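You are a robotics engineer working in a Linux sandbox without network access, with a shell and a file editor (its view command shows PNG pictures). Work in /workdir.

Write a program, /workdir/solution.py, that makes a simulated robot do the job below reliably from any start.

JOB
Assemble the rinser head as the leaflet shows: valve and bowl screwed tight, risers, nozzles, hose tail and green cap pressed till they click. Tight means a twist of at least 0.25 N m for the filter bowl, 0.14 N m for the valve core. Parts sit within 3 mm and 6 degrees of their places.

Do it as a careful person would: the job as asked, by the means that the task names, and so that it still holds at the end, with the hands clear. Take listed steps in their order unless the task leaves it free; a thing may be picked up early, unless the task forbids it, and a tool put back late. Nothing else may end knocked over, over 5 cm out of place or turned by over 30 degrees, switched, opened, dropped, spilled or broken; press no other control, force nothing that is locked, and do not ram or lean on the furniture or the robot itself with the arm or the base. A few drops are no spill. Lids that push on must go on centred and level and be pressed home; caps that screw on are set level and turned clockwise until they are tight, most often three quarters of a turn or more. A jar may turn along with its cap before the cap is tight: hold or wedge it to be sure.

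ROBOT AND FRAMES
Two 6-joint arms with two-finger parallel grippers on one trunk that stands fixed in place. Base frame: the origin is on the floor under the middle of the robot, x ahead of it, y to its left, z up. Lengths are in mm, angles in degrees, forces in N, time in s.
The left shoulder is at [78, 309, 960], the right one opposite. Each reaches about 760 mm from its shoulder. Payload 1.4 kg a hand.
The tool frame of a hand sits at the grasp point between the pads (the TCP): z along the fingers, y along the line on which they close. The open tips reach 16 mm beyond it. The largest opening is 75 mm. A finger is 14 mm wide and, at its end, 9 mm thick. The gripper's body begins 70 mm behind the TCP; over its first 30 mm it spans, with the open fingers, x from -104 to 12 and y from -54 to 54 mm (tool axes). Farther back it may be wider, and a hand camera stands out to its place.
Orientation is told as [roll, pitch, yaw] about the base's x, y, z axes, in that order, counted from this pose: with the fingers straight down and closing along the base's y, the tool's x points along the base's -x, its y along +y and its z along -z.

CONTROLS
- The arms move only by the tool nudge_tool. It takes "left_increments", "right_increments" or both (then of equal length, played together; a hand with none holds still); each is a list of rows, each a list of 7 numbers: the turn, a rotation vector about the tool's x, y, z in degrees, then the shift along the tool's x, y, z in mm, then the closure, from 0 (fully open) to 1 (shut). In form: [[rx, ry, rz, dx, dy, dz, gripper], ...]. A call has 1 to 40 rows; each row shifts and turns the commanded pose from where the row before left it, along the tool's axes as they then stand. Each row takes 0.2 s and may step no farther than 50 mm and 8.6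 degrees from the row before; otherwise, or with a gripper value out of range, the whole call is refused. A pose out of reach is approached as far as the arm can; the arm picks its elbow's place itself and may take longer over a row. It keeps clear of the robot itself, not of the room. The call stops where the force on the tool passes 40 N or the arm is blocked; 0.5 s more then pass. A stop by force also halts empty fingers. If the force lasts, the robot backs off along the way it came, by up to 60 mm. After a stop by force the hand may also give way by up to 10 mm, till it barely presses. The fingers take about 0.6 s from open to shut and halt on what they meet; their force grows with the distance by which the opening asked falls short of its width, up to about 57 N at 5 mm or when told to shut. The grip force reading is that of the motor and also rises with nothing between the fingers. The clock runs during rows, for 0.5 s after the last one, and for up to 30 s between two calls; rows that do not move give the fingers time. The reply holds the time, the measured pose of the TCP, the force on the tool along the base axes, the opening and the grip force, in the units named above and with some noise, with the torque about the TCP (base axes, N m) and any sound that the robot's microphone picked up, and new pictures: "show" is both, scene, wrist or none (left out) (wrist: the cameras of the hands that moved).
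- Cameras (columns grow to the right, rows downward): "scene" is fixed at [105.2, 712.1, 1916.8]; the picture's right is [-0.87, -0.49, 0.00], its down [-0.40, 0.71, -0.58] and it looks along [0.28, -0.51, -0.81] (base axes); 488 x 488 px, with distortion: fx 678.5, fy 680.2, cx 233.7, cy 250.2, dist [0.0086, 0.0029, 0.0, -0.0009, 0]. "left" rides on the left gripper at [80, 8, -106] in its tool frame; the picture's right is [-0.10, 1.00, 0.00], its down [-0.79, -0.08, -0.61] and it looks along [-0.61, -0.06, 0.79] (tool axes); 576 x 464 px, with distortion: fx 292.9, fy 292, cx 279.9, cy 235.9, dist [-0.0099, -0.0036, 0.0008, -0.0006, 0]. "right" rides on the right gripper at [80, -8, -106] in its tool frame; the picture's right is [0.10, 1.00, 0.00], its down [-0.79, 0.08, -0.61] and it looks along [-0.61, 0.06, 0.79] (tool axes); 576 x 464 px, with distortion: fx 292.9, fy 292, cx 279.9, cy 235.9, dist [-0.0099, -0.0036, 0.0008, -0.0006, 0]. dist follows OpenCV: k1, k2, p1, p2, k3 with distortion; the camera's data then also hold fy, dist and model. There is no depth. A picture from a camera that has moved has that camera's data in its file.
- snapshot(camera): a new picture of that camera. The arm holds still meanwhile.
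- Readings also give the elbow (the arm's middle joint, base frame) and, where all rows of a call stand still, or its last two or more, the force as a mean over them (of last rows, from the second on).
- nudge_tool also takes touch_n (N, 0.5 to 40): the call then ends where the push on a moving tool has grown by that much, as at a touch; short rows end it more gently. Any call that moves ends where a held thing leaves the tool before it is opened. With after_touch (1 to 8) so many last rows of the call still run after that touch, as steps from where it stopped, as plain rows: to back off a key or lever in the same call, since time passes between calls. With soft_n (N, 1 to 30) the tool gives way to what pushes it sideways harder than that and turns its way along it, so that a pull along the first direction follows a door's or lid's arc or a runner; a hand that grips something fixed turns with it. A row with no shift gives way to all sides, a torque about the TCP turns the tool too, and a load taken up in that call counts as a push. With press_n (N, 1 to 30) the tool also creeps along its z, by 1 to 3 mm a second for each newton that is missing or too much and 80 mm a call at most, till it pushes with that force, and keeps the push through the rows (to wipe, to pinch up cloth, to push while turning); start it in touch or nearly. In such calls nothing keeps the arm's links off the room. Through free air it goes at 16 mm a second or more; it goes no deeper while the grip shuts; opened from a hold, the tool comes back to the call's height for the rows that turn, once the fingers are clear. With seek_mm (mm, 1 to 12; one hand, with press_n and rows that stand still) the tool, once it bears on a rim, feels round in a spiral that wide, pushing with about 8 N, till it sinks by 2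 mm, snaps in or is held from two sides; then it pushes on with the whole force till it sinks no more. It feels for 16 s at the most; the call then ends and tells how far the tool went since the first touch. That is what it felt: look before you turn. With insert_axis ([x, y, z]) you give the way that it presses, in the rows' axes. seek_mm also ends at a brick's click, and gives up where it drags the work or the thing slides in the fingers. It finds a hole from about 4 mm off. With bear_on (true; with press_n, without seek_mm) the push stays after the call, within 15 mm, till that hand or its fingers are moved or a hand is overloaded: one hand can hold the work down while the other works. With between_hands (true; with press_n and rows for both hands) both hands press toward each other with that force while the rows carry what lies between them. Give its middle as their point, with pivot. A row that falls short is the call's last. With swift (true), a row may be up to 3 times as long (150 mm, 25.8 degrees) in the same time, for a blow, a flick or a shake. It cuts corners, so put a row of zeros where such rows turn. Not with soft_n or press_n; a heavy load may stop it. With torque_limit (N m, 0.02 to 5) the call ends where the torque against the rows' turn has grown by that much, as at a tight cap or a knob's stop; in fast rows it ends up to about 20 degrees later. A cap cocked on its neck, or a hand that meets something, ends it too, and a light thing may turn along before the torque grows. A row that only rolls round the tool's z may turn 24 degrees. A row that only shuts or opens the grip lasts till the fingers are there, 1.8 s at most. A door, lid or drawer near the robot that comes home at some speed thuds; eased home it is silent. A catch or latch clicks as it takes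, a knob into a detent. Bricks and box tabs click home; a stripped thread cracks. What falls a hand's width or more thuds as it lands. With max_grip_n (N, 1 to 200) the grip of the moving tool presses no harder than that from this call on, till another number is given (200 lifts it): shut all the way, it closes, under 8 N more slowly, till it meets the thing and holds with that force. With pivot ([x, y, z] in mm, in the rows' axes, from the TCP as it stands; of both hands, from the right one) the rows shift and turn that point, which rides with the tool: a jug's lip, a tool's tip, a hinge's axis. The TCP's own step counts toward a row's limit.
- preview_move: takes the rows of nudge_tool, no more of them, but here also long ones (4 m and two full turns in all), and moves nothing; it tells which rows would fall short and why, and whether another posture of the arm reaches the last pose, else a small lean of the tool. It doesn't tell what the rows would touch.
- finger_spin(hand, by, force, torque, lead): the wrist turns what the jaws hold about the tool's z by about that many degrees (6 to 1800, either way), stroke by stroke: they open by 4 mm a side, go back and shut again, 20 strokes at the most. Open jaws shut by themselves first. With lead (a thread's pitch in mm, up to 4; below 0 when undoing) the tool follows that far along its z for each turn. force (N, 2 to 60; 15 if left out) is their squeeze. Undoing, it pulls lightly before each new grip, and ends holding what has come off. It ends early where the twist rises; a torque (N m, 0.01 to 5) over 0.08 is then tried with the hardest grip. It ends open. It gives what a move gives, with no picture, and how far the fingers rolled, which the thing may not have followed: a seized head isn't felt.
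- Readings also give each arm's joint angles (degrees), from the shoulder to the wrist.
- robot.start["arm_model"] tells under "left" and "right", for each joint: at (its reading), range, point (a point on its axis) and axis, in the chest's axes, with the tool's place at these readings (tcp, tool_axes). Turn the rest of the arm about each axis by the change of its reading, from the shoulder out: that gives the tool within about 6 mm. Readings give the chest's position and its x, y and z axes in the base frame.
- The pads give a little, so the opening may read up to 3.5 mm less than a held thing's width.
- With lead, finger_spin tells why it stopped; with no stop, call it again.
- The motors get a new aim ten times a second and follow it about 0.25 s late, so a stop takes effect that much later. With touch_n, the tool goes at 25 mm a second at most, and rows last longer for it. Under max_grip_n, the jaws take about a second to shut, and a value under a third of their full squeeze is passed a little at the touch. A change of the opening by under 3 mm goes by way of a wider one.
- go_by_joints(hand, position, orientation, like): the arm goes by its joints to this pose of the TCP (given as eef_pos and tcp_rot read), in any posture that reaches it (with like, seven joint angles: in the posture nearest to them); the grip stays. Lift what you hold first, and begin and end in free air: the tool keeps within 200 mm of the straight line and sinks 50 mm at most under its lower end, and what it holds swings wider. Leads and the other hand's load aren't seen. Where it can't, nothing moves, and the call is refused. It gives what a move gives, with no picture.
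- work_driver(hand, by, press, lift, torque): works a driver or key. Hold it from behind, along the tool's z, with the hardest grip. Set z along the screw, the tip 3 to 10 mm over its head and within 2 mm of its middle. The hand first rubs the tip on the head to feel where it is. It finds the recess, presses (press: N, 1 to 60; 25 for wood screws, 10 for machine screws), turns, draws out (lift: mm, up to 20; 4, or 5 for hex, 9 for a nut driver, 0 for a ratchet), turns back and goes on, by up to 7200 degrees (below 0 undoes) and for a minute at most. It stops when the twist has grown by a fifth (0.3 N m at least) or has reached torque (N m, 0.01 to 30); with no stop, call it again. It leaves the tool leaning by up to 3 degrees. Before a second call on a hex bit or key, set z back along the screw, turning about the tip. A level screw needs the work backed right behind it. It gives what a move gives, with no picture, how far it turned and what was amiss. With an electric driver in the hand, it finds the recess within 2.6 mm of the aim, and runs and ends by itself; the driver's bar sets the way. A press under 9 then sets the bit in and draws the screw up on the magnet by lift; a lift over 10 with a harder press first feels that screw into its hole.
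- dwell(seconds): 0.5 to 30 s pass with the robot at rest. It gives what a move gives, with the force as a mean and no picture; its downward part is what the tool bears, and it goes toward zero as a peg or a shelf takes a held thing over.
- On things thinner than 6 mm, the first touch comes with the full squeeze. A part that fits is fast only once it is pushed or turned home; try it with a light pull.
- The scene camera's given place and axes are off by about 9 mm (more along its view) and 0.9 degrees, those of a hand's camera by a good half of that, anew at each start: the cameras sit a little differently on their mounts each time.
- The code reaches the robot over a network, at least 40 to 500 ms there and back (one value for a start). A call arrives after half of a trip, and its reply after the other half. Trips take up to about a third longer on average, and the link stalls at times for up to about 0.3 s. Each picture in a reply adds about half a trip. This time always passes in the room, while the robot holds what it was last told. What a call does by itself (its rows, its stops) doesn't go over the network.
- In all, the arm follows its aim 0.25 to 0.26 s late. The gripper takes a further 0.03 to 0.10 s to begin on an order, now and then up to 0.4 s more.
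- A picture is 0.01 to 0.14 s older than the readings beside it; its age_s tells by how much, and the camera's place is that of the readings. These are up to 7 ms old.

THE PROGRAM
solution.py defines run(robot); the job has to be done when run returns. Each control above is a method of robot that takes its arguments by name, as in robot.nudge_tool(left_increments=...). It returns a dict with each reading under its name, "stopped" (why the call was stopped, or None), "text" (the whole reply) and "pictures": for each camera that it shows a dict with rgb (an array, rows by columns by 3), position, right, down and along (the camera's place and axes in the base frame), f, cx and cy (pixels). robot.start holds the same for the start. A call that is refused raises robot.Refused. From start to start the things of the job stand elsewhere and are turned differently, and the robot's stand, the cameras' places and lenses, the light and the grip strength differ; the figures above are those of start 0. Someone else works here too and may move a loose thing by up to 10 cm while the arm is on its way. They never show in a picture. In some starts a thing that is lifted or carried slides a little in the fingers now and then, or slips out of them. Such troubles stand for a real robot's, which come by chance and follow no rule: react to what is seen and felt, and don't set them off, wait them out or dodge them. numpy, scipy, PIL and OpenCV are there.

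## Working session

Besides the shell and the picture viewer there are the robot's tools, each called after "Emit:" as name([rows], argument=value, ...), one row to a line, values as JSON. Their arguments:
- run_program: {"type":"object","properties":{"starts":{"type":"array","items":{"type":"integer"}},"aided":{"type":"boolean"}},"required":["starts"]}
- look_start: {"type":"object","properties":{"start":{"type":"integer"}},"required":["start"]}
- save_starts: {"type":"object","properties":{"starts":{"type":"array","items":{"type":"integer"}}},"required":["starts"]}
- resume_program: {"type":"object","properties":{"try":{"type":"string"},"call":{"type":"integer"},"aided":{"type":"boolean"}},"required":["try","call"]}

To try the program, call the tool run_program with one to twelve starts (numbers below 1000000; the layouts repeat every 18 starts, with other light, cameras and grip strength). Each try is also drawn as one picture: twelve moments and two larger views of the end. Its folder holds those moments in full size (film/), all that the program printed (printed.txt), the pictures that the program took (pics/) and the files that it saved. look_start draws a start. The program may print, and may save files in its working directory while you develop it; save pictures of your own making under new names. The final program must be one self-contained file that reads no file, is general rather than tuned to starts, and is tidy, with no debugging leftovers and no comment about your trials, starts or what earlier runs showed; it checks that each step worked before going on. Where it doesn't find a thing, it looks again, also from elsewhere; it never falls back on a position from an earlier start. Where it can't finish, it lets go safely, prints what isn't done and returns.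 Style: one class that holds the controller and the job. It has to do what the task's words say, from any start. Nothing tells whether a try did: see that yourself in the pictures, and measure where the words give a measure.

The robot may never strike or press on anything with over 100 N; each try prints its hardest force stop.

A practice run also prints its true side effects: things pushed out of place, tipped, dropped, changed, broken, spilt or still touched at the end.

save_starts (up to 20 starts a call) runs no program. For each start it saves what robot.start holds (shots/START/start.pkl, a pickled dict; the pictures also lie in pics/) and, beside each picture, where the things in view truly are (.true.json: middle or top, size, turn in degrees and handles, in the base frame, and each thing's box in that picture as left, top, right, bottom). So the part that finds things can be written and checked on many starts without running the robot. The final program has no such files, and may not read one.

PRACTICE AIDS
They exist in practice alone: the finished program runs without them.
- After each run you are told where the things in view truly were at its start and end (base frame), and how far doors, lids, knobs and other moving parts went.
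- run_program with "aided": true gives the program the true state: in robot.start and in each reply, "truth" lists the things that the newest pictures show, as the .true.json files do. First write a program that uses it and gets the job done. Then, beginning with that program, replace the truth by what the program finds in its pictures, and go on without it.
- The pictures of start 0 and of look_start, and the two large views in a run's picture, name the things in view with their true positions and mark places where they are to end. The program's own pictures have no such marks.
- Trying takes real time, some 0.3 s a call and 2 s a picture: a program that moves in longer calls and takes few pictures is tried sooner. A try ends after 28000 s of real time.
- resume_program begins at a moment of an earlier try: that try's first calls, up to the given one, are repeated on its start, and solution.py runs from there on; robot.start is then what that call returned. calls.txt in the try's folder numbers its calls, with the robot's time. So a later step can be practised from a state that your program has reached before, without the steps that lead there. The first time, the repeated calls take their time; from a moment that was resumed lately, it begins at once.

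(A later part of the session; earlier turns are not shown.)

```bash
cd /workdir && cat src/d_calib.py src/e_find.py
```

```text
# ---------------------------------------------------------------- the controller and the job

SIGHT_DOUBT = np.diag([0.15] * 3 + [0.003] * 3)


class RinserAssembly:
    """Finds the parts with the hand cameras and builds the rinser head from them."""

    def __init__(self, robot):
        self.robot, self.reading = robot, robot.start
        self.aim = {hand: self.tool_reading(hand) for hand in HANDS}
        self.gap = dict.fromkeys(HANDS, FULL_GAP)
        self.sense = {hand: np.zeros(6) for hand in HANDS}  # the way that each joint last moved
        self.bias = {hand: np.array([0, -0.2, 0, 0, 0, 0]) for hand in HANDS}  # what the joints miss their aim by
        self.sounds = []
        self.held = dict.fromkeys(HANDS)
        self.error = {hand: np.zeros(15) for hand in HANDS}  # joint offsets, base shift, camera seat
        self.error_doubt, self.mount_seen, self.mount_told, self.cloth = {}, {}, {}, {}
        self.sightings, self.landmarks, self.parts = [], {}, []

    # ------------------------------------------------------------ calibration

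    def tool_reading(self, hand):
        axes = Rotation.from_euler("xyz", self.reading[hand + "_tcp_rot"], degrees=True).as_matrix()
        return frame(self.reading[hand + "_eef_pos"], axes @ FINGERS_DOWN)

    def joints(self, hand):
        return np.delete(np.array(self.reading[hand + "_joint angles"], float), 2)

    def links(self, hand):
        return bent(self.joints(hand), inverse(hand, self.aim[hand]) - self.joints(hand))

    def tool(self, hand):
        """Where the tool truly is."""
        rounding = inv(forward(hand, self.joints(hand))) @ self.tool_reading(hand)
        return true_forward(hand, self.links(hand), self.error[hand]) @ rounding

    def mount(self, hand):
        return self.mount_told[hand] @ twist(self.error[hand][9:])

    def raw_view(self, hand):
        picture = self.reading["pictures"][hand]
        left, _, right = np.linalg.svd(np.array([picture["right"], picture["down"], picture["along"]], float).T)
        told = frame(picture["position"], left @ right)
        return Record(hand=hand, rgb=np.ascontiguousarray(picture["rgb"]), dist=picture["dist"], q=self.links(hand),
                      focal=np.array([picture["f"], picture["fy"]]), centre=np.array([picture["cx"], picture["cy"]]),
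                      gap=self.reading[hand + "_finger_gap"], on_tool=inv(self.tool_reading(hand)) @ told,
                      on_arm=inv(forward(hand, self.joints(hand))) @ told)

    def eye_of(self, view, change=np.zeros(15)):
        error = self.error[view.hand] + change
        return true_forward(view.hand, view.q, error) @ view.on_arm @ twist(error[9:])

    def eye_doubt(self, view):
        """Covariances of the camera's pose: from the arm's unknown error, and from the play of its joints."""
        back = inv(self.eye_of(view))
        slopes = slopes_of(lambda change: untwist(back @ self.eye_of(view, change)), 15)[1]
        play = slopes[:, :6] * JOINT_PLAY
        return slopes @ self.error_doubt[view.hand] @ slopes.T, play @ play.T + SIGHT_DOUBT

    def develop(self, view):
        """Adds to a raw view the camera's true pose, the hand's outline and the colours."""
        view.eye, view.clear = self.eye_of(view), clear_of_gripper(view, self.mount(view.hand))
        cloth, usual = cloth_colour(view), self.cloth[view.hand]
        exposure = 0 if cloth is None or np.ptp(cloth - usual) > 0.06 else np.clip((cloth - usual).mean(), -0.4, 0.4)
        view.colours, view.bench = colour_shares(view.rgb, usual + exposure), over_bench(view)
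        return view

    def know_camera(self, views):
        """Learns a hand camera's seat and colour cast from its first raw views."""
        hand, first = views[0].hand, views[0].on_tool
        self.mount_told[hand] = first @ twist(np.mean([untwist(inv(first) @ view.on_tool) for view in views], 0))
        self.mount_seen[hand] = fit_mount(views, self.mount_told[hand])
        self.error[hand][9:] = self.mount_seen[hand][0]
        for view in views:
            view.eye, view.clear = self.eye_of(view), clear_of_gripper(view, self.mount(hand))
        self.cloth[hand] = np.median([c for c in map(cloth_colour, views) if c is not None], 0)
        self.adjust()

    def adjust(self):
        """One least-squares step for both arms' errors and the landmarks' poses, from all sightings."""
        size = 15 * len(HANDS) + 3 * len(LANDMARKS)
        information, pull = np.eye(size) * 1e-4, np.zeros(size)
        for k, hand in enumerate(HANDS):
            arm, seat = slice(15 * k, 15 * k + 9), slice(15 * k + 9, 15 * k + 15)
            seen, weight = self.mount_seen.get(hand, (np.zeros(6), np.eye(6)))
            information[arm, arm] += error_prior(hand)
            information[seat, seat] += weight
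            pull[arm] -= error_prior(hand) @ self.error[hand][:9]
            pull[seat] -= weight @ (self.error[hand][9:] - seen)
        for sighting in self.sightings:
            def miss(change):
                pose = self.landmarks[sighting.kind].pose @ planar(*change[15:17], 0, change[17])
                return untwist(inv(self.eye_of(sighting.view, change[:15])) @ pose @ inv(sighting.pose))

            now, slopes = slopes_of(miss, 18)
            play = slopes[:, :6] * JOINT_PLAY
            weight = inv(sighting.doubt + play @ play.T + SIGHT_DOUBT)
            if sighting.weighed:
                weight /= max(1, now @ weight @ now / 12)
            sighting.weighed = True
            index = np.r_[15 * HANDS.index(sighting.view.hand) + np.arange(15),
                          30 + 3 * LANDMARKS.index(sighting.kind) + np.arange(3)]
            information[np.ix_(index, index)] += slopes.T @ weight @ slopes
            pull[index] -= slopes.T @ weight @ now
        doubt = inv(information)
        step = doubt @ pull
        for k, hand in enumerate(HANDS):
            mine = slice(15 * k, 15 * k + 15)
            self.error[hand], self.error_doubt[hand] = self.error[hand] + step[mine], doubt[mine, mine]
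        for kind, (x, y, yaw) in zip(LANDMARKS, step[30:].reshape(-1, 3)):
            if kind in self.landmarks:
                self.landmarks[kind].pose = self.landmarks[kind].pose @ planar(x, y, 0, yaw)

    def sight(self, shape, view, guess, doubt, reaches, screens=()):
        """Measures a landmark's full pose from one view, whose own pose has that doubt."""
        return fit_shape(shape, [view], lambda x: view.eye @ twist(x) @ inv(view.eye) @ guess,
                         doubt, reaches, screens)

    def add_sighting(self, kind, view):
        """Looks for a landmark in a view, and improves the calibration if it shows well."""
        view.eye, known = self.eye_of(view), self.landmarks.get(kind)
        doubt = 4 * sum(self.eye_doubt(view))
        if known and np.trace(doubt[3:, 3:]) < 4:
            guesses = [known.pose]
        else:
            guesses = search_flat(kind, view, known and known.pose)
        guesses = [pose for pose in guesses if marks_shown(kind, view, pose) >= 4]
        doubt = doubt + np.diag([9, 9, 9, 0.1, 0.1, 0.1])
        fits = [(self.sight(SHAPES[kind], view, pose, doubt, (14, 7, 4, 3, 2)), pose) for pose in guesses]
        if not fits:
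            return
        fit, guess = max(fits, key=lambda pair: pair[0].matched)
        fit = self.sight(SHAPES[kind], view, fit.pose, [20, 20, 20, 4, 4, 4], (1.5, 1.5))
        if fit.matched > 60 and fit.quality > 0.45:
            self.landmarks.setdefault(kind, Record(kind=kind, pose=guess))
            self.sightings.append(Record(view=view, kind=kind, pose=inv(view.eye) @ fit.pose, doubt=fit.doubt,
                                         weighed=False))
            self.adjust()

    def calibrate(self, views):
        """Finds the manifold and the board in the views and learns from them where the hands truly are."""
        def coverage(pair):
            slab = SHAPES[pair[0]][0]
            share = plan_view(pair[1], slab.colour, TABLE + slab.middle[2] + slab.half[2], 8.0)[1]
            return cv2.blur(share, (33, 33)).max() / slab.half[0] / slab.half[1]

        for kind, view in sorted(itertools.product(LANDMARKS, views), key=coverage, reverse=True):
            self.add_sighting(kind, view)
        self.adjust()
        for view in views:
            view.eye = self.eye_of(view)
            information, pull = inv(self.eye_doubt(view)[1]), np.zeros(6)
            for sighting in (s for s in self.sightings if s.view is view):
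                weight = inv(sighting.doubt + SIGHT_DOUBT)
                information += weight
                pull += weight @ untwist(inv(view.eye) @ self.landmarks[sighting.kind].pose @ inv(sighting.pose))
            view.eye = view.eye @ twist(np.linalg.solve(information, pull))
            view.bench = over_bench(view)

    # ------------------------------------------------------------ finding the parts

    def things(self, but=()):
        return [thing for thing in [*self.landmarks.values(), *self.parts] if all(thing is not b for b in but)]

    def loose(self):
        return [part for part in self.parts if part.seat is None]

    def floor_under(self, points):
        """Height of the table, the board or the manifold under each point."""
        floor = np.full(points.shape[:-1], TABLE)
        for thing in self.landmarks.values():
            local = apply(inv(thing.pose), points)
            for solid in (s for s in SHAPES[thing.kind] if s.radii is None):
                over = (np.abs(local - solid.middle)[..., :2] < solid.half[:2] - 1).all(-1)
                floor = np.where(over, np.maximum(floor, TABLE + solid.middle[2] + solid.half[2]), floor)
        return floor

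    def rested(self, kind, poses):
        """The poses, raised or lowered till the part touches what is beneath it."""
        points = CORNERS[kind] @ np.swapaxes(poses[..., :3, :3], -1, -2) + poses[..., None, :3, 3]
        poses = poses.copy()
        poses[..., 2, 3] += (self.floor_under(points) - points[..., 2]).max(-1)
        return poses

    def likely_spots(self, kind, views, count, near=None, within=np.inf, but=()):
        """Places on the bench where the views agree on a part's colour, the likeliest first."""
        cell = 4.0
        xs, ys = (np.arange(low + 8, high - 8, cell) for low, high in BENCH.T)
        if near is not None:
            xs, ys = xs[np.abs(xs - near[0]) < within + 30], ys[np.abs(ys - near[1]) < within + 30]
        grid = np.stack(np.meshgrid(xs, ys, TABLE), -1)[:, :, 0]
        grid[..., 2] = self.floor_under(grid)
        votes = 0
        for height in {min(RADIUS[kind], HEIGHT[kind] / 2), HEIGHT[kind] / 2}:
            points, total, seen = grid + Z * height, 0, 0.5
            for view in views:
                pixels = pixels_of(view, points)
                weight = sample(view.bench, pixels, cv2.INTER_NEAREST) * (300 / norm(points - view.eye[:3, 3], axis=-1))
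                total, seen = total + weight * share_of(view, COLOUR[KEY_COLOUR[kind]], pixels), seen + weight
            level = total / seen
            for thing in self.things(but):
                if thing.kind != "board":
                    level[distance_to(SHAPES[thing.kind], apply(inv(thing.pose), points)) < 4] = 0
            votes = np.maximum(votes, level)
        blur = (0.8 if kind == "seal" else 0.35) * SIZE[kind] / cell
        votes = cv2.GaussianBlur(votes ** 2, (0, 0), blur) - 0.8 * cv2.GaussianBlur(votes ** 2, (0, 0), 2.5 * blur)
        peaks = (votes == cv2.dilate(votes, np.ones((5, 5)))) & (votes > 0.008)
        if near is not None:
            peaks &= norm(grid[..., :2] - near[:2], axis=-1) < within
        return grid[peaks][np.argsort(-votes[peaks])[:count]]

    def best_views(self, views, point, count):
        """The views that show a point and its surroundings best."""
        def worth(view):
            pixels = pixels_of(view, point + 15 * ring(8))
            return sample(view.bench, pixels, cv2.INTER_NEAREST).mean() / norm(point - view.eye[:3, 3])

        return [view for view in sorted(views, key=worth, reverse=True)[:count] if worth(view) > 0]

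    def refined(self, kind, pose, views, reaches, screens, lean=0.0):
        """A resting part's pose fitted to its edges, free to lean by about so much; it scores 2 at best."""
        for rounds in (reaches[:-2], reaches[-2:]):
            pose = pose if lean else self.rested(kind, pose)
            middle = apply(pose, Z * HEIGHT[kind] / 2)
            fit = fit_shape(SHAPES[kind], views, lambda x: frame(middle) @ twist(x) @ frame(-middle) @ pose,
                            [6, 6, 3 if lean else 1.2, lean + 0.01, lean + 0.01, 10], rounds, screens)
            pose = fit.pose
        net, area = colour_match(kind, pose[None], views, screens)
        score = net[0] / (area + 15) + fit.quality - 2 * colour_spill(kind, pose, views)
        score += 0.4 * jet_shown(pose, views) if kind == "nozzle" else 0
        return Record(kind=kind, pose=pose, seat=None, net=net[0], score=score)

    def screens_near(self, spot, size, but):
        return [thing for thing in self.things(but)
                if thing.kind != "board" and norm(middle_of(thing) - spot) < SIZE[thing.kind] + size + 60]

    def identify(self, kind, views, spot, but=()):
        """The pose near a spot in which a part of this kind suits the views best, or None."""
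        views, screens = self.best_views(views, spot + Z * 10, 4), self.screens_near(spot, SIZE[kind], but)
        steps = np.arange(-3, 4) * np.clip(SIZE[kind] / 8, 3, 6)
        places = np.array([frame(spot + [dx, dy, 0]) for dx in steps for dy in steps])
        tries = []
        for tilt in TILTS[kind] if views else ():
            yaws = range(0, 180, 6) if kind == "bar" else range(0, 360, 20) if tilt % 180 else (0,)
            for yaw in yaws[:len(yaws) // 2] if tilt and kind in BOTH_WAYS_UP else yaws:
                poses = self.rested(kind, places @ turn(Z * yaw) @ turn(Y * tilt) @ shift(z=-HEIGHT[kind] / 2))
                net = colour_match(kind, poses, views, screens)[0]
                tries.append((net.max(), tilt, poses[net.argmax()]))
        tries.sort(key=lambda attempt: -attempt[0])
        chosen = []
        for net, tilt, pose in tries:
            alike = [angle_between(pose[:3, 2], other[:3, 2]) for other_tilt, other in chosen if other_tilt == tilt]
            if net > 0.5 * tries[0][0] > 0 and len(alike) < 2 and min(alike, default=180) > 70:
                chosen.append((tilt, pose))
        fits = [self.refined(kind, pose, views, (8, 4, 3, 2, 1.5), screens) for _, pose in chosen]
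        most = max([fit.net for fit in fits] + [1])
        best = max(fits, key=lambda fit: fit.score + 0.5 * fit.net / most + 0.05 * fit.pose[2, 2], default=None)
        if best and kind != "seal":
            leaning = self.refined(kind, best.pose, views, (6, 4, 3, 2, 1.5), screens, 2.5 if kind == "bar" else 6)
            if leaning.score > best.score + 0.12 and angle_between(leaning.pose[:3, 2], best.pose[:3, 2]) > 1.5:
                return leaning
        return best

    def search(self, kind, views, count, near=None, within=np.inf, but=()):
        """Up to so many loose parts of a kind, apart from those already known."""
        fits, found, least = [], [], LEAST_SCORE.get(kind, 0.9)
        for spot in self.likely_spots(kind, views, count + 8, near, within, but):
            fits += [fit for fit in [self.identify(kind, views, spot, but)] if fit and fit.score > least]
            found = []
            for fit in sorted(fits, key=lambda fit: -fit.score):
                points = apply(fit.pose, SKIN[kind].points)
                others = [thing for thing in self.things(but) + found if thing.kind != "board"]
                if all(np.mean(distance_to(SHAPES[o.kind], apply(inv(o.pose), points)) < 1) < 0.12 for o in others):
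                    found.append(fit)
            if sum(fit.score > least + 0.35 for fit in found) >= count:
                break
        return found[:count]
```

```bash
cd /workdir && cat src/f_motion.py src/g_plan.py src/h_job.py
```

```text
    # ------------------------------------------------------------ moving

    def motors_for(self, hand, poses):
        """The motors' angles that truly put the tool at these poses."""
        q = inverse(hand, frame(-self.error[hand][6:9]) @ poses) - self.error[hand][:6]
        return 2 * q - bent(q, 0)

    def pose_at(self, hand, q):
        return true_forward(hand, bent(q, 0), self.error[hand])

    def play(self, hand, aims, **options):
        """Sends the arm's aim through these poses; returns why it stopped, if it did."""
        rows, last = [], self.aim[hand]
        for aim in aims:
            step = untwist(inv(last) @ aim)
            count = int(max(norm(step[:3]) / 48, norm(step[3:]) / 8.4)) + 1
            for between in [last @ twist(step * k / count) for k in range(1, count + 1)]:
                row = untwist(inv(last) @ between)
                rows.append(([*map(float, np.roll(row, 3)), 1 - self.gap[hand] / FULL_GAP], between))
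                last = between
        while rows:
            chunk, rows = rows[:40], rows[40:]
            chosen = {name: value for name, value in options.items() if name != "show" or not rows}
            self.reading = self.robot.nudge_tool(**{hand + "_increments": [row for row, _ in chunk]}, **chosen)
            self.aim[hand] = chunk[-1][1]
            self.sounds += sounds_in(self.reading["text"])
            if self.reading["stopped"]:
                self.aim[hand] = self.tool_reading(hand)
                return self.reading["stopped"]
        return None

    def follow(self, hand, path, loads=0.0, **options):
        """Moves the joints along a path of angles, each one aimed ahead by what friction and loads hold it back."""
        aims, anchor = [], self.motors_for(hand, self.tool(hand))
        for q, load in zip(path, loads * np.ones(np.shape(path))):
            moves = np.abs(q - anchor) > 0.12
            self.sense[hand] = np.where(moves, np.sign(q - anchor), self.sense[hand])
            anchor = np.where(moves, q, anchor)
            aims.append(forward(hand, q + load + self.bias[hand] + self.sense[hand] * (JOINT_LAG + BACKLASH)))
        return self.play(hand, aims + aims[-1:], **options)

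    def line(self, hand, start, goal, step):
        """Joint angles along the straight way between two poses, or None if some are out of reach."""
        way = untwist(inv(start) @ goal)
        count = int(max(norm(way[:3]), 5 * norm(way[3:])) / step) + 1
        path = self.motors_for(hand, np.array([start @ twist(way * k / count) for k in range(1, count + 1)]))
        return path if joint_margin(path).min() > -8 else None

    def slide(self, hand, goal, step=12, **options):
        """Moves the tool straight to a pose, by so many mm a row."""
        path = self.line(hand, self.tool(hand), goal, step)
        if path is None:
            raise Setback("a place is out of reach")
        return self.follow(hand, path, **options)

    def approach(self, hand, goal, way, heights=(14, 6, 0)):
        """Comes to a pose from along a way, in steps that each make up for the last one's miss."""
        for height in heights:
            if self.slide(hand, frame(way * height) @ goal, 8):
                raise Setback(f"the {hand} hand met something")

    def load(self, hand, point, force, torque=0.0):
        """How far to aim the joints ahead to push down at a point of the tool, and to twist clockwise about it."""
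        q = self.joints(hand)
        start = forward(hand, q)

        def work(change):
            pose = forward(hand, q + change)
            return np.array([-force * apply(pose, point)[2] - 1000 * torque * np.radians(untwist(pose @ inv(start))[5])])

        return slopes_of(work, 6)[1][0] / STIFFNESS

    def push(self, hand, point, forces, rows=3, **options):
        """Takes the push at a point of the tool from one force to another, with nothing sideways."""
        q = self.motors_for(hand, self.tool(hand)) + self.bias[hand]
        loads = np.outer(np.linspace(*forces, rows + 1)[1:], self.load(hand, point, 1.0))
        return self.play(hand, [forward(hand, q + load) for load in loads], **options)

    def sweep(self, hand, stations, step):
        """Joint angles through some postures, the tool moving by about so many mm a row."""
        path = []
        for start, goal in zip(stations, stations[1:]):
            poses = [forward(hand, start + (goal - start) * share) for share in np.linspace(0, 1, 7)]
            ways = [untwist(inv(a) @ b) for a, b in zip(poses, poses[1:])]
            count = int(6 * max(max(norm(way[:3]), 5.5 * norm(way[3:])) for way in ways) / step) + 1
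            path += [start + (goal - start) * k / count for k in range(1, count + 1)]

    def travel(self, hand, goal, **options):
        """Takes the tool to a pose by the lowest way that clears everything, with the other arm parked."""
        other = HANDS[1 - HANDS.index(hand)]
        if goal is not PARK[hand] and norm(self.tool(other)[:3, 3] - PARK[other][:3, 3]) > 60:
            self.travel(other, PARK[other])
        part, start = self.held[hand], self.tool(hand)
        points, needs = hand_at(self.reading[hand + "_finger_gap"] + 10), HAND[:, 3]
        if part:
            points = np.vstack([points, apply(part.in_hand, CORNERS[part.kind][::4])])
            needs = np.r_[needs, np.zeros(len(points) - len(needs))]
        relief, ways = self.relief([part]), []
        ends = min(12, room_on(relief, np.array([start, goal]), points, needs).min() - 1)
        for level in (0, *range(830, 1011, 30)):
            stations = [self.raised(hand, start, max(level - start[2, 3], 0)), self.raised(hand, goal, max(level - goal[2, 3], 0))]
            path = self.sweep(hand, [self.joints(hand), *stations, self.motors_for(hand, goal)], 28 if part else 42)
            room = room_on(relief, np.array([self.pose_at(hand, q) for q in self.sweep(hand, stations, 15)]), points, needs)
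            ways.append((min(room.min(), 14 if level else ends), path))
            if room.min() >= (14 if level else max(ends, 5)):
                ways = ways[-1:]
                break
        stop = self.follow(hand, max(ways, key=lambda way: way[0])[1], **options)
        if stop:
            raise Setback(f"the {hand} arm was stopped on its way ({stop})")

    def raised(self, hand, pose, by):
        """Joint angles for a pose raised by so much, and drawn toward the shoulder if it has to be."""
        inward = unit((SHOULDER[hand] - pose[:3, 3]) * [1, 1, 0])
        for back in (0, 10, 25, 50):
            q = self.motors_for(hand, frame(Z * by + inward * back) @ pose)
            if joint_margin(q) > -3:
                return q
        return np.clip(q, JOINT_LOW, JOINT_HIGH) if np.isfinite(q).all() else self.joints(hand)

    def set_gap(self, hand, gap, **options):
        self.gap[hand] = float(np.clip(gap, 0, FULL_GAP))
        self.play(hand, [self.aim[hand]] * 2, **options)

    def picture(self, hand):
        """A developed view from a hand's camera, from the last reply if that holds one."""
        if hand not in (self.reading.get("pictures") or {}):
            self.play(hand, [self.aim[hand]], show="wrist")
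        return self.develop(self.raw_view(hand))

    def survey(self):
        """Looks over the bench with both hands, and learns their calibration from it."""
        views = []
        for hand in HANDS:
            self.travel(hand, PARK[hand])
        for hand in HANDS:
            for x, y, z, azimuth, lean in SURVEY:
                self.travel(hand, tool_pose((x, -y * SIDE[hand], z), -azimuth * SIDE[hand], lean), show="wrist")
                views.append(self.raw_view(hand))
        for hand in HANDS:
            self.know_camera([view for view in views if view.hand == hand])
        self.calibrate([self.develop(view) for view in views])
        return views

    # ------------------------------------------------------------ planning

    def relief(self, but=()):
        """A height map of the bench with its things and the leaflet's stand, widened by each ring."""
        xs = RELIEF_CORNER[0] + RELIEF_CELL * np.arange(380)
        heights = np.tile(np.clip(TABLE + 2 * (xs - BENCH[1, 0]), TABLE, 1010), (700, 1)).astype(np.float32)
        solids = []
        for thing in self.things(but):
            for solid in (s for s in SHAPES[thing.kind] if s.half[2] > 0):
                points = apply(thing.pose, hull_of(solid))
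                solids.append((points[:, 2].max(), (points[:, :2] - RELIEF_CORNER) / RELIEF_CELL))
        for top, cells in sorted(solids, key=lambda solid: solid[0]):
            cv2.fillConvexPoly(heights, cv2.convexHull(np.round(16 * cells).astype(np.int32)), float(top), shift=4)
        sizes = [2 * int(ring_size / RELIEF_CELL) + 1 for ring_size in RELIEF_RINGS]
        return np.dstack([cv2.dilate(heights, cv2.getStructuringElement(cv2.MORPH_ELLIPSE, (n, n))) for n in sizes])

    def holds(self, hand, grasps, poses, relief, fitting=False):
        """For each grasp of a part that has one of these poses, the cost of the best tool pose, and that pose."""
        tools = poses @ np.array([grasp.pose for grasp in grasps])[:, None]
        q = self.motors_for(hand, tools)
        margin = np.minimum(joint_margin(q), joint_margin(self.motors_for(hand, shift(z=30) @ tools)) + 3)
        lean = np.degrees(np.arccos(np.clip(-tools[..., 2, 2], -1, 1)))
        tip = np.degrees(np.arcsin(np.clip(np.abs(tools[..., 2, 1]), 0, 1)))
        cost = (lean / 32) ** 2 + (tip / 12) ** 2 + (np.maximum(18 - margin, 0) / 9) ** 2 + (q[..., 5] / 120) ** 2
        cost += (np.maximum(tools[..., 2, 0], 0) / 0.4) ** 2 + fitting * ((lean / 16) ** 2 + (tip / 2) ** 2)
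        cost[(margin < 2) | (lean > 85) | (tip > 35)] = np.inf
        if fitting:
            cost[[not grasp.fits for grasp in grasps]] = np.inf
        widths, aloft = np.array([grasp.width for grasp in grasps]), HAND[:, 2] < -5
        for width in np.unique(widths):
            for spare in (LEAST_SPARE, 2 * LEAST_SPARE):
                mine, points = np.isfinite(cost) & (widths == width)[:, None], hand_at(min(width + 2 * spare, FULL_GAP))
                if mine.any() and spare == LEAST_SPARE:
                    room = room_on(relief, tools[mine], points, HAND[:, 3])
                    cost[mine] += np.where(room < -0.5, np.inf, (np.maximum(4 - room, 0) / 2.5) ** 2)
                elif mine.any():
                    room = room_on(relief, tools[mine], points[aloft], HAND[aloft, 3])
                    cost[mine] += (np.clip(10 - room, 0, 12) / 6) ** 2
        best = cost.argmin(1)
        return cost[np.arange(len(best)), best], tools[np.arange(len(best)), best]

    def free_places(self, part, relief, lying=False, away_from=None):
        """Poses in which the part could be put down for a moment, within both hands' reach where possible."""
        kind = part.kind
        grid = np.stack(np.meshgrid(np.arange(366, 560, 8.0), np.arange(-220, 221, 8.0), TABLE), -1).reshape(-1, 3)
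        grid[:, 2] = self.floor_under(grid)
        far = np.max([norm((grid - SHOULDER[hand])[:, :2], axis=1) for hand in HANDS], 0)
        if away_from is not None:
            far += 4 * np.maximum(170 - norm((grid - away_from)[:, :2], axis=1), 0)
        places = []
        if kind == "seal" and "board" in self.landmarks:
            places = [self.rested(kind, self.landmarks["board"].pose @ shift(x, -78)) for x in (-110, -60, 60, 110)]
            places = [pose for pose in places if heights_on(relief, apply(pose, CORNERS[kind]))[:, 2].max() < pose[2, 3] + 1]
        for yaw in range(0, 180, 30) if kind == "bar" else range(0, 360, 45) if lying else (0,):
            axes = turn(Z * yaw) @ (turn(Y * 90) if lying else np.eye(4)) @ shift(z=-HEIGHT[kind] / 2)
            cover = apply(axes, CORNERS[kind][::3])
            if kind == "bar":
                feet = apply(axes, CORNERS[kind][::3] * [0.4, 1, 1])
            else:
                feet = np.vstack([cover, cover + 7 * unit(cover * [1, 1, 0])])
            flat = np.abs(heights_on(relief, grid[:, None] + feet)[..., 0] - grid[:, 2:]).max(1) < 1
            above = heights_on(relief, grid[:, None] + cover) - grid[:, 2, None, None]
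            crowd = heights_on(relief, grid[:, None] + (RADIUS[kind] + 22) * ring(12))[..., -1] - grid[:, 2:]
            edge = np.maximum(400 - grid[:, 0] - cover[:, 0].min(), 0)
            cost = np.where(flat & (above[..., 2].max(1) < 1), far + 3 * np.clip(crowd, 0, 40).mean(1) + edge, np.inf)
            for _ in range(1 if lying else 2 if kind == "bar" else 3):
                if np.isfinite(cost.min()):
                    spot = grid[cost.argmin()]
                    places.append(self.rested(kind, frame(spot) @ axes))
                    cost[norm(grid - spot, axis=1) < 60] = np.inf
        return places

    def seat_poses(self, step, manifold):
        """The poses in which a part may be let go of at its seat; a far bar has to come a little askew."""
        pose = manifold @ frame(step.place + Z * step.slack)
        tips = (0, -2, 2, -4, 4, -6, 6) if step.kind == "bar" else (0,)
        return np.concatenate([spins_of(step.kind, pose @ turn(X * tip)) for tip in tips])

    def stop_at(self, grasps, poses, relief, fitting=False):
        """A place in a chain of moves, with each hand's holds there."""
        return Record(pose=poses[0], fitting=fitting, rest=np.inf, move=None,
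                      holds={hand: self.holds(hand, grasps, poses, relief, fitting) for hand in HANDS})

    def link(self, part, grasps, start, goals):
        """Gives a stop the move to one of the goals that leaves the least cost to the end."""
        own = np.array([grasp.cost for grasp in grasps])
        for goal, hand in itertools.product(goals, HANDS):
            cost = own + start.holds[hand][0] + goal.holds[hand][0] + goal.rest + 6
            best = cost.argmin()
            if goal is not start and cost[best] < start.rest:
                start.rest, start.move = cost[best], Record(
                    part=part, hand=hand, grasp=grasps[best], pick=start.holds[hand][1][best], cost=cost[best],
                    place=goal.holds[hand][1][best] @ inv(grasps[best].pose), final=goal.fitting)

    def move_toward(self, part, step, without=()):
        """The first move of the best chain of moves that takes a part to its seat by way of free places, or None."""
        relief, grasps = self.relief([part, *without]), GRASPS[part.kind]
        source = self.stop_at(grasps, spins_of(part.kind, part.pose), relief)
        if np.isinf([source.holds[hand][0] for hand in HANDS]).all():
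            return None
        stops = [self.stop_at(grasps, self.seat_poses(step, self.landmarks["manifold"].pose), relief, True)]
        stops[0].rest = 0
        for lying, enough in ((None, 13), (False, 30), (True, np.inf)):
            if lying is not None and not (lying and part.kind in ("bar", "seal")):
                stops += [self.stop_at(grasps, spins_of(part.kind, pose), relief)
                          for pose in self.free_places(part, relief, lying)]
            for start in [*stops[1:], *stops[1:], source]:
                self.link(part, grasps, start, stops)
            if source.rest < enough:
                break
        return source.move

    def move_aside(self, part, grasps, away_from):
        """The best move that takes a part to a free place far enough from a point, or None."""
        relief = self.relief([part])
        source = self.stop_at(grasps, spins_of(part.kind, part.pose) if grasps is GRASPS[part.kind] else part.pose[None], relief)
        places = [pose for pose in self.free_places(part, relief, part.pose[2, 2] < 0.9, away_from)]
        stops = [self.stop_at(grasps, spins_of(part.kind, pose), relief) for pose in places]
        for stop in stops:
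            stop.rest = 0
        self.link(part, grasps, source, stops)
        return source.move

    def next_move(self, step):
        """What to move next for a step of the leaflet: one of its parts, or else what is in the way of one."""
        mine = [part for part in self.loose() if part.kind == step.kind]
        mine.sort(key=lambda part: norm(middle_of(part)[:2] - SHOULDER["right"][:2]) + 300 * (part.pose[2, 2] < 0.9))
        for part in mine:
            move = self.move_toward(part, step)
            if move:
                return move
        for part in mine:
            near = sorted(self.loose(), key=lambda other: norm(middle_of(other) - middle_of(part)))[1:5]
            for group in [*([other] for other in near), near[:2], near]:
                if self.move_toward(part, step, group):
                    moves = (self.move_aside(other, GRASPS[other.kind], middle_of(part)) for other in group)
                    move = next(filter(None, moves), None)
                    if move:
                        return move
            move = self.move_aside(part, any_pinches(part), middle_of(part))
            if move:
                return move
        raise Setback(f"no grasp reaches the {step.kind}")
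    # ------------------------------------------------------------ handling

    def hover_for(self, tool, rise):
        """The way back from a tool pose along which the camera keeps the part in sight, and the pose that far back."""
        way = -tool[:3, 2] / -tool[2, 2] if tool[2, 0] > 0.1 else Z
        return way, frame(way * rise) @ tool

    def see_in_hand(self, hand, view, part, doubt=3.0):
        """Measures how a part sits between the fingers."""
        tool, guess = view.eye @ inv(self.mount(hand)), part.in_hand
        fit = fit_shape(SHAPES[part.kind], [view], lambda x: tool @ twist(x) @ guess,
                        [doubt, 0.6, doubt, 1, 1.5 * doubt, 1], (10, 5, 3, 2, 1.5))
        part.in_hand = inv(tool) @ fit.pose
        return fit

    def assembly(self):
        """The shape of the manifold with all that is fitted to it."""
        return SHAPES["manifold"] + [Record(**{**vars(solid), "middle": solid.middle + part.seat})
                                     for part in self.parts if part.seat is not None for solid in SHAPES[part.kind]]

    def see_manifold(self, view):
        """The manifold's pose as this view has it, which cancels what is left of the arm's error."""
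        loose = [part for part in self.parts if part.seat is None]
        doubt = 2 * sum(self.eye_doubt(view)) + np.diag([2, 2, 1, 0.02, 0.02, 0.02])
        return self.sight(self.assembly(), view, self.landmarks["manifold"].pose, doubt, (8, 4, 3, 2, 1.5, 1.5), loose)
```

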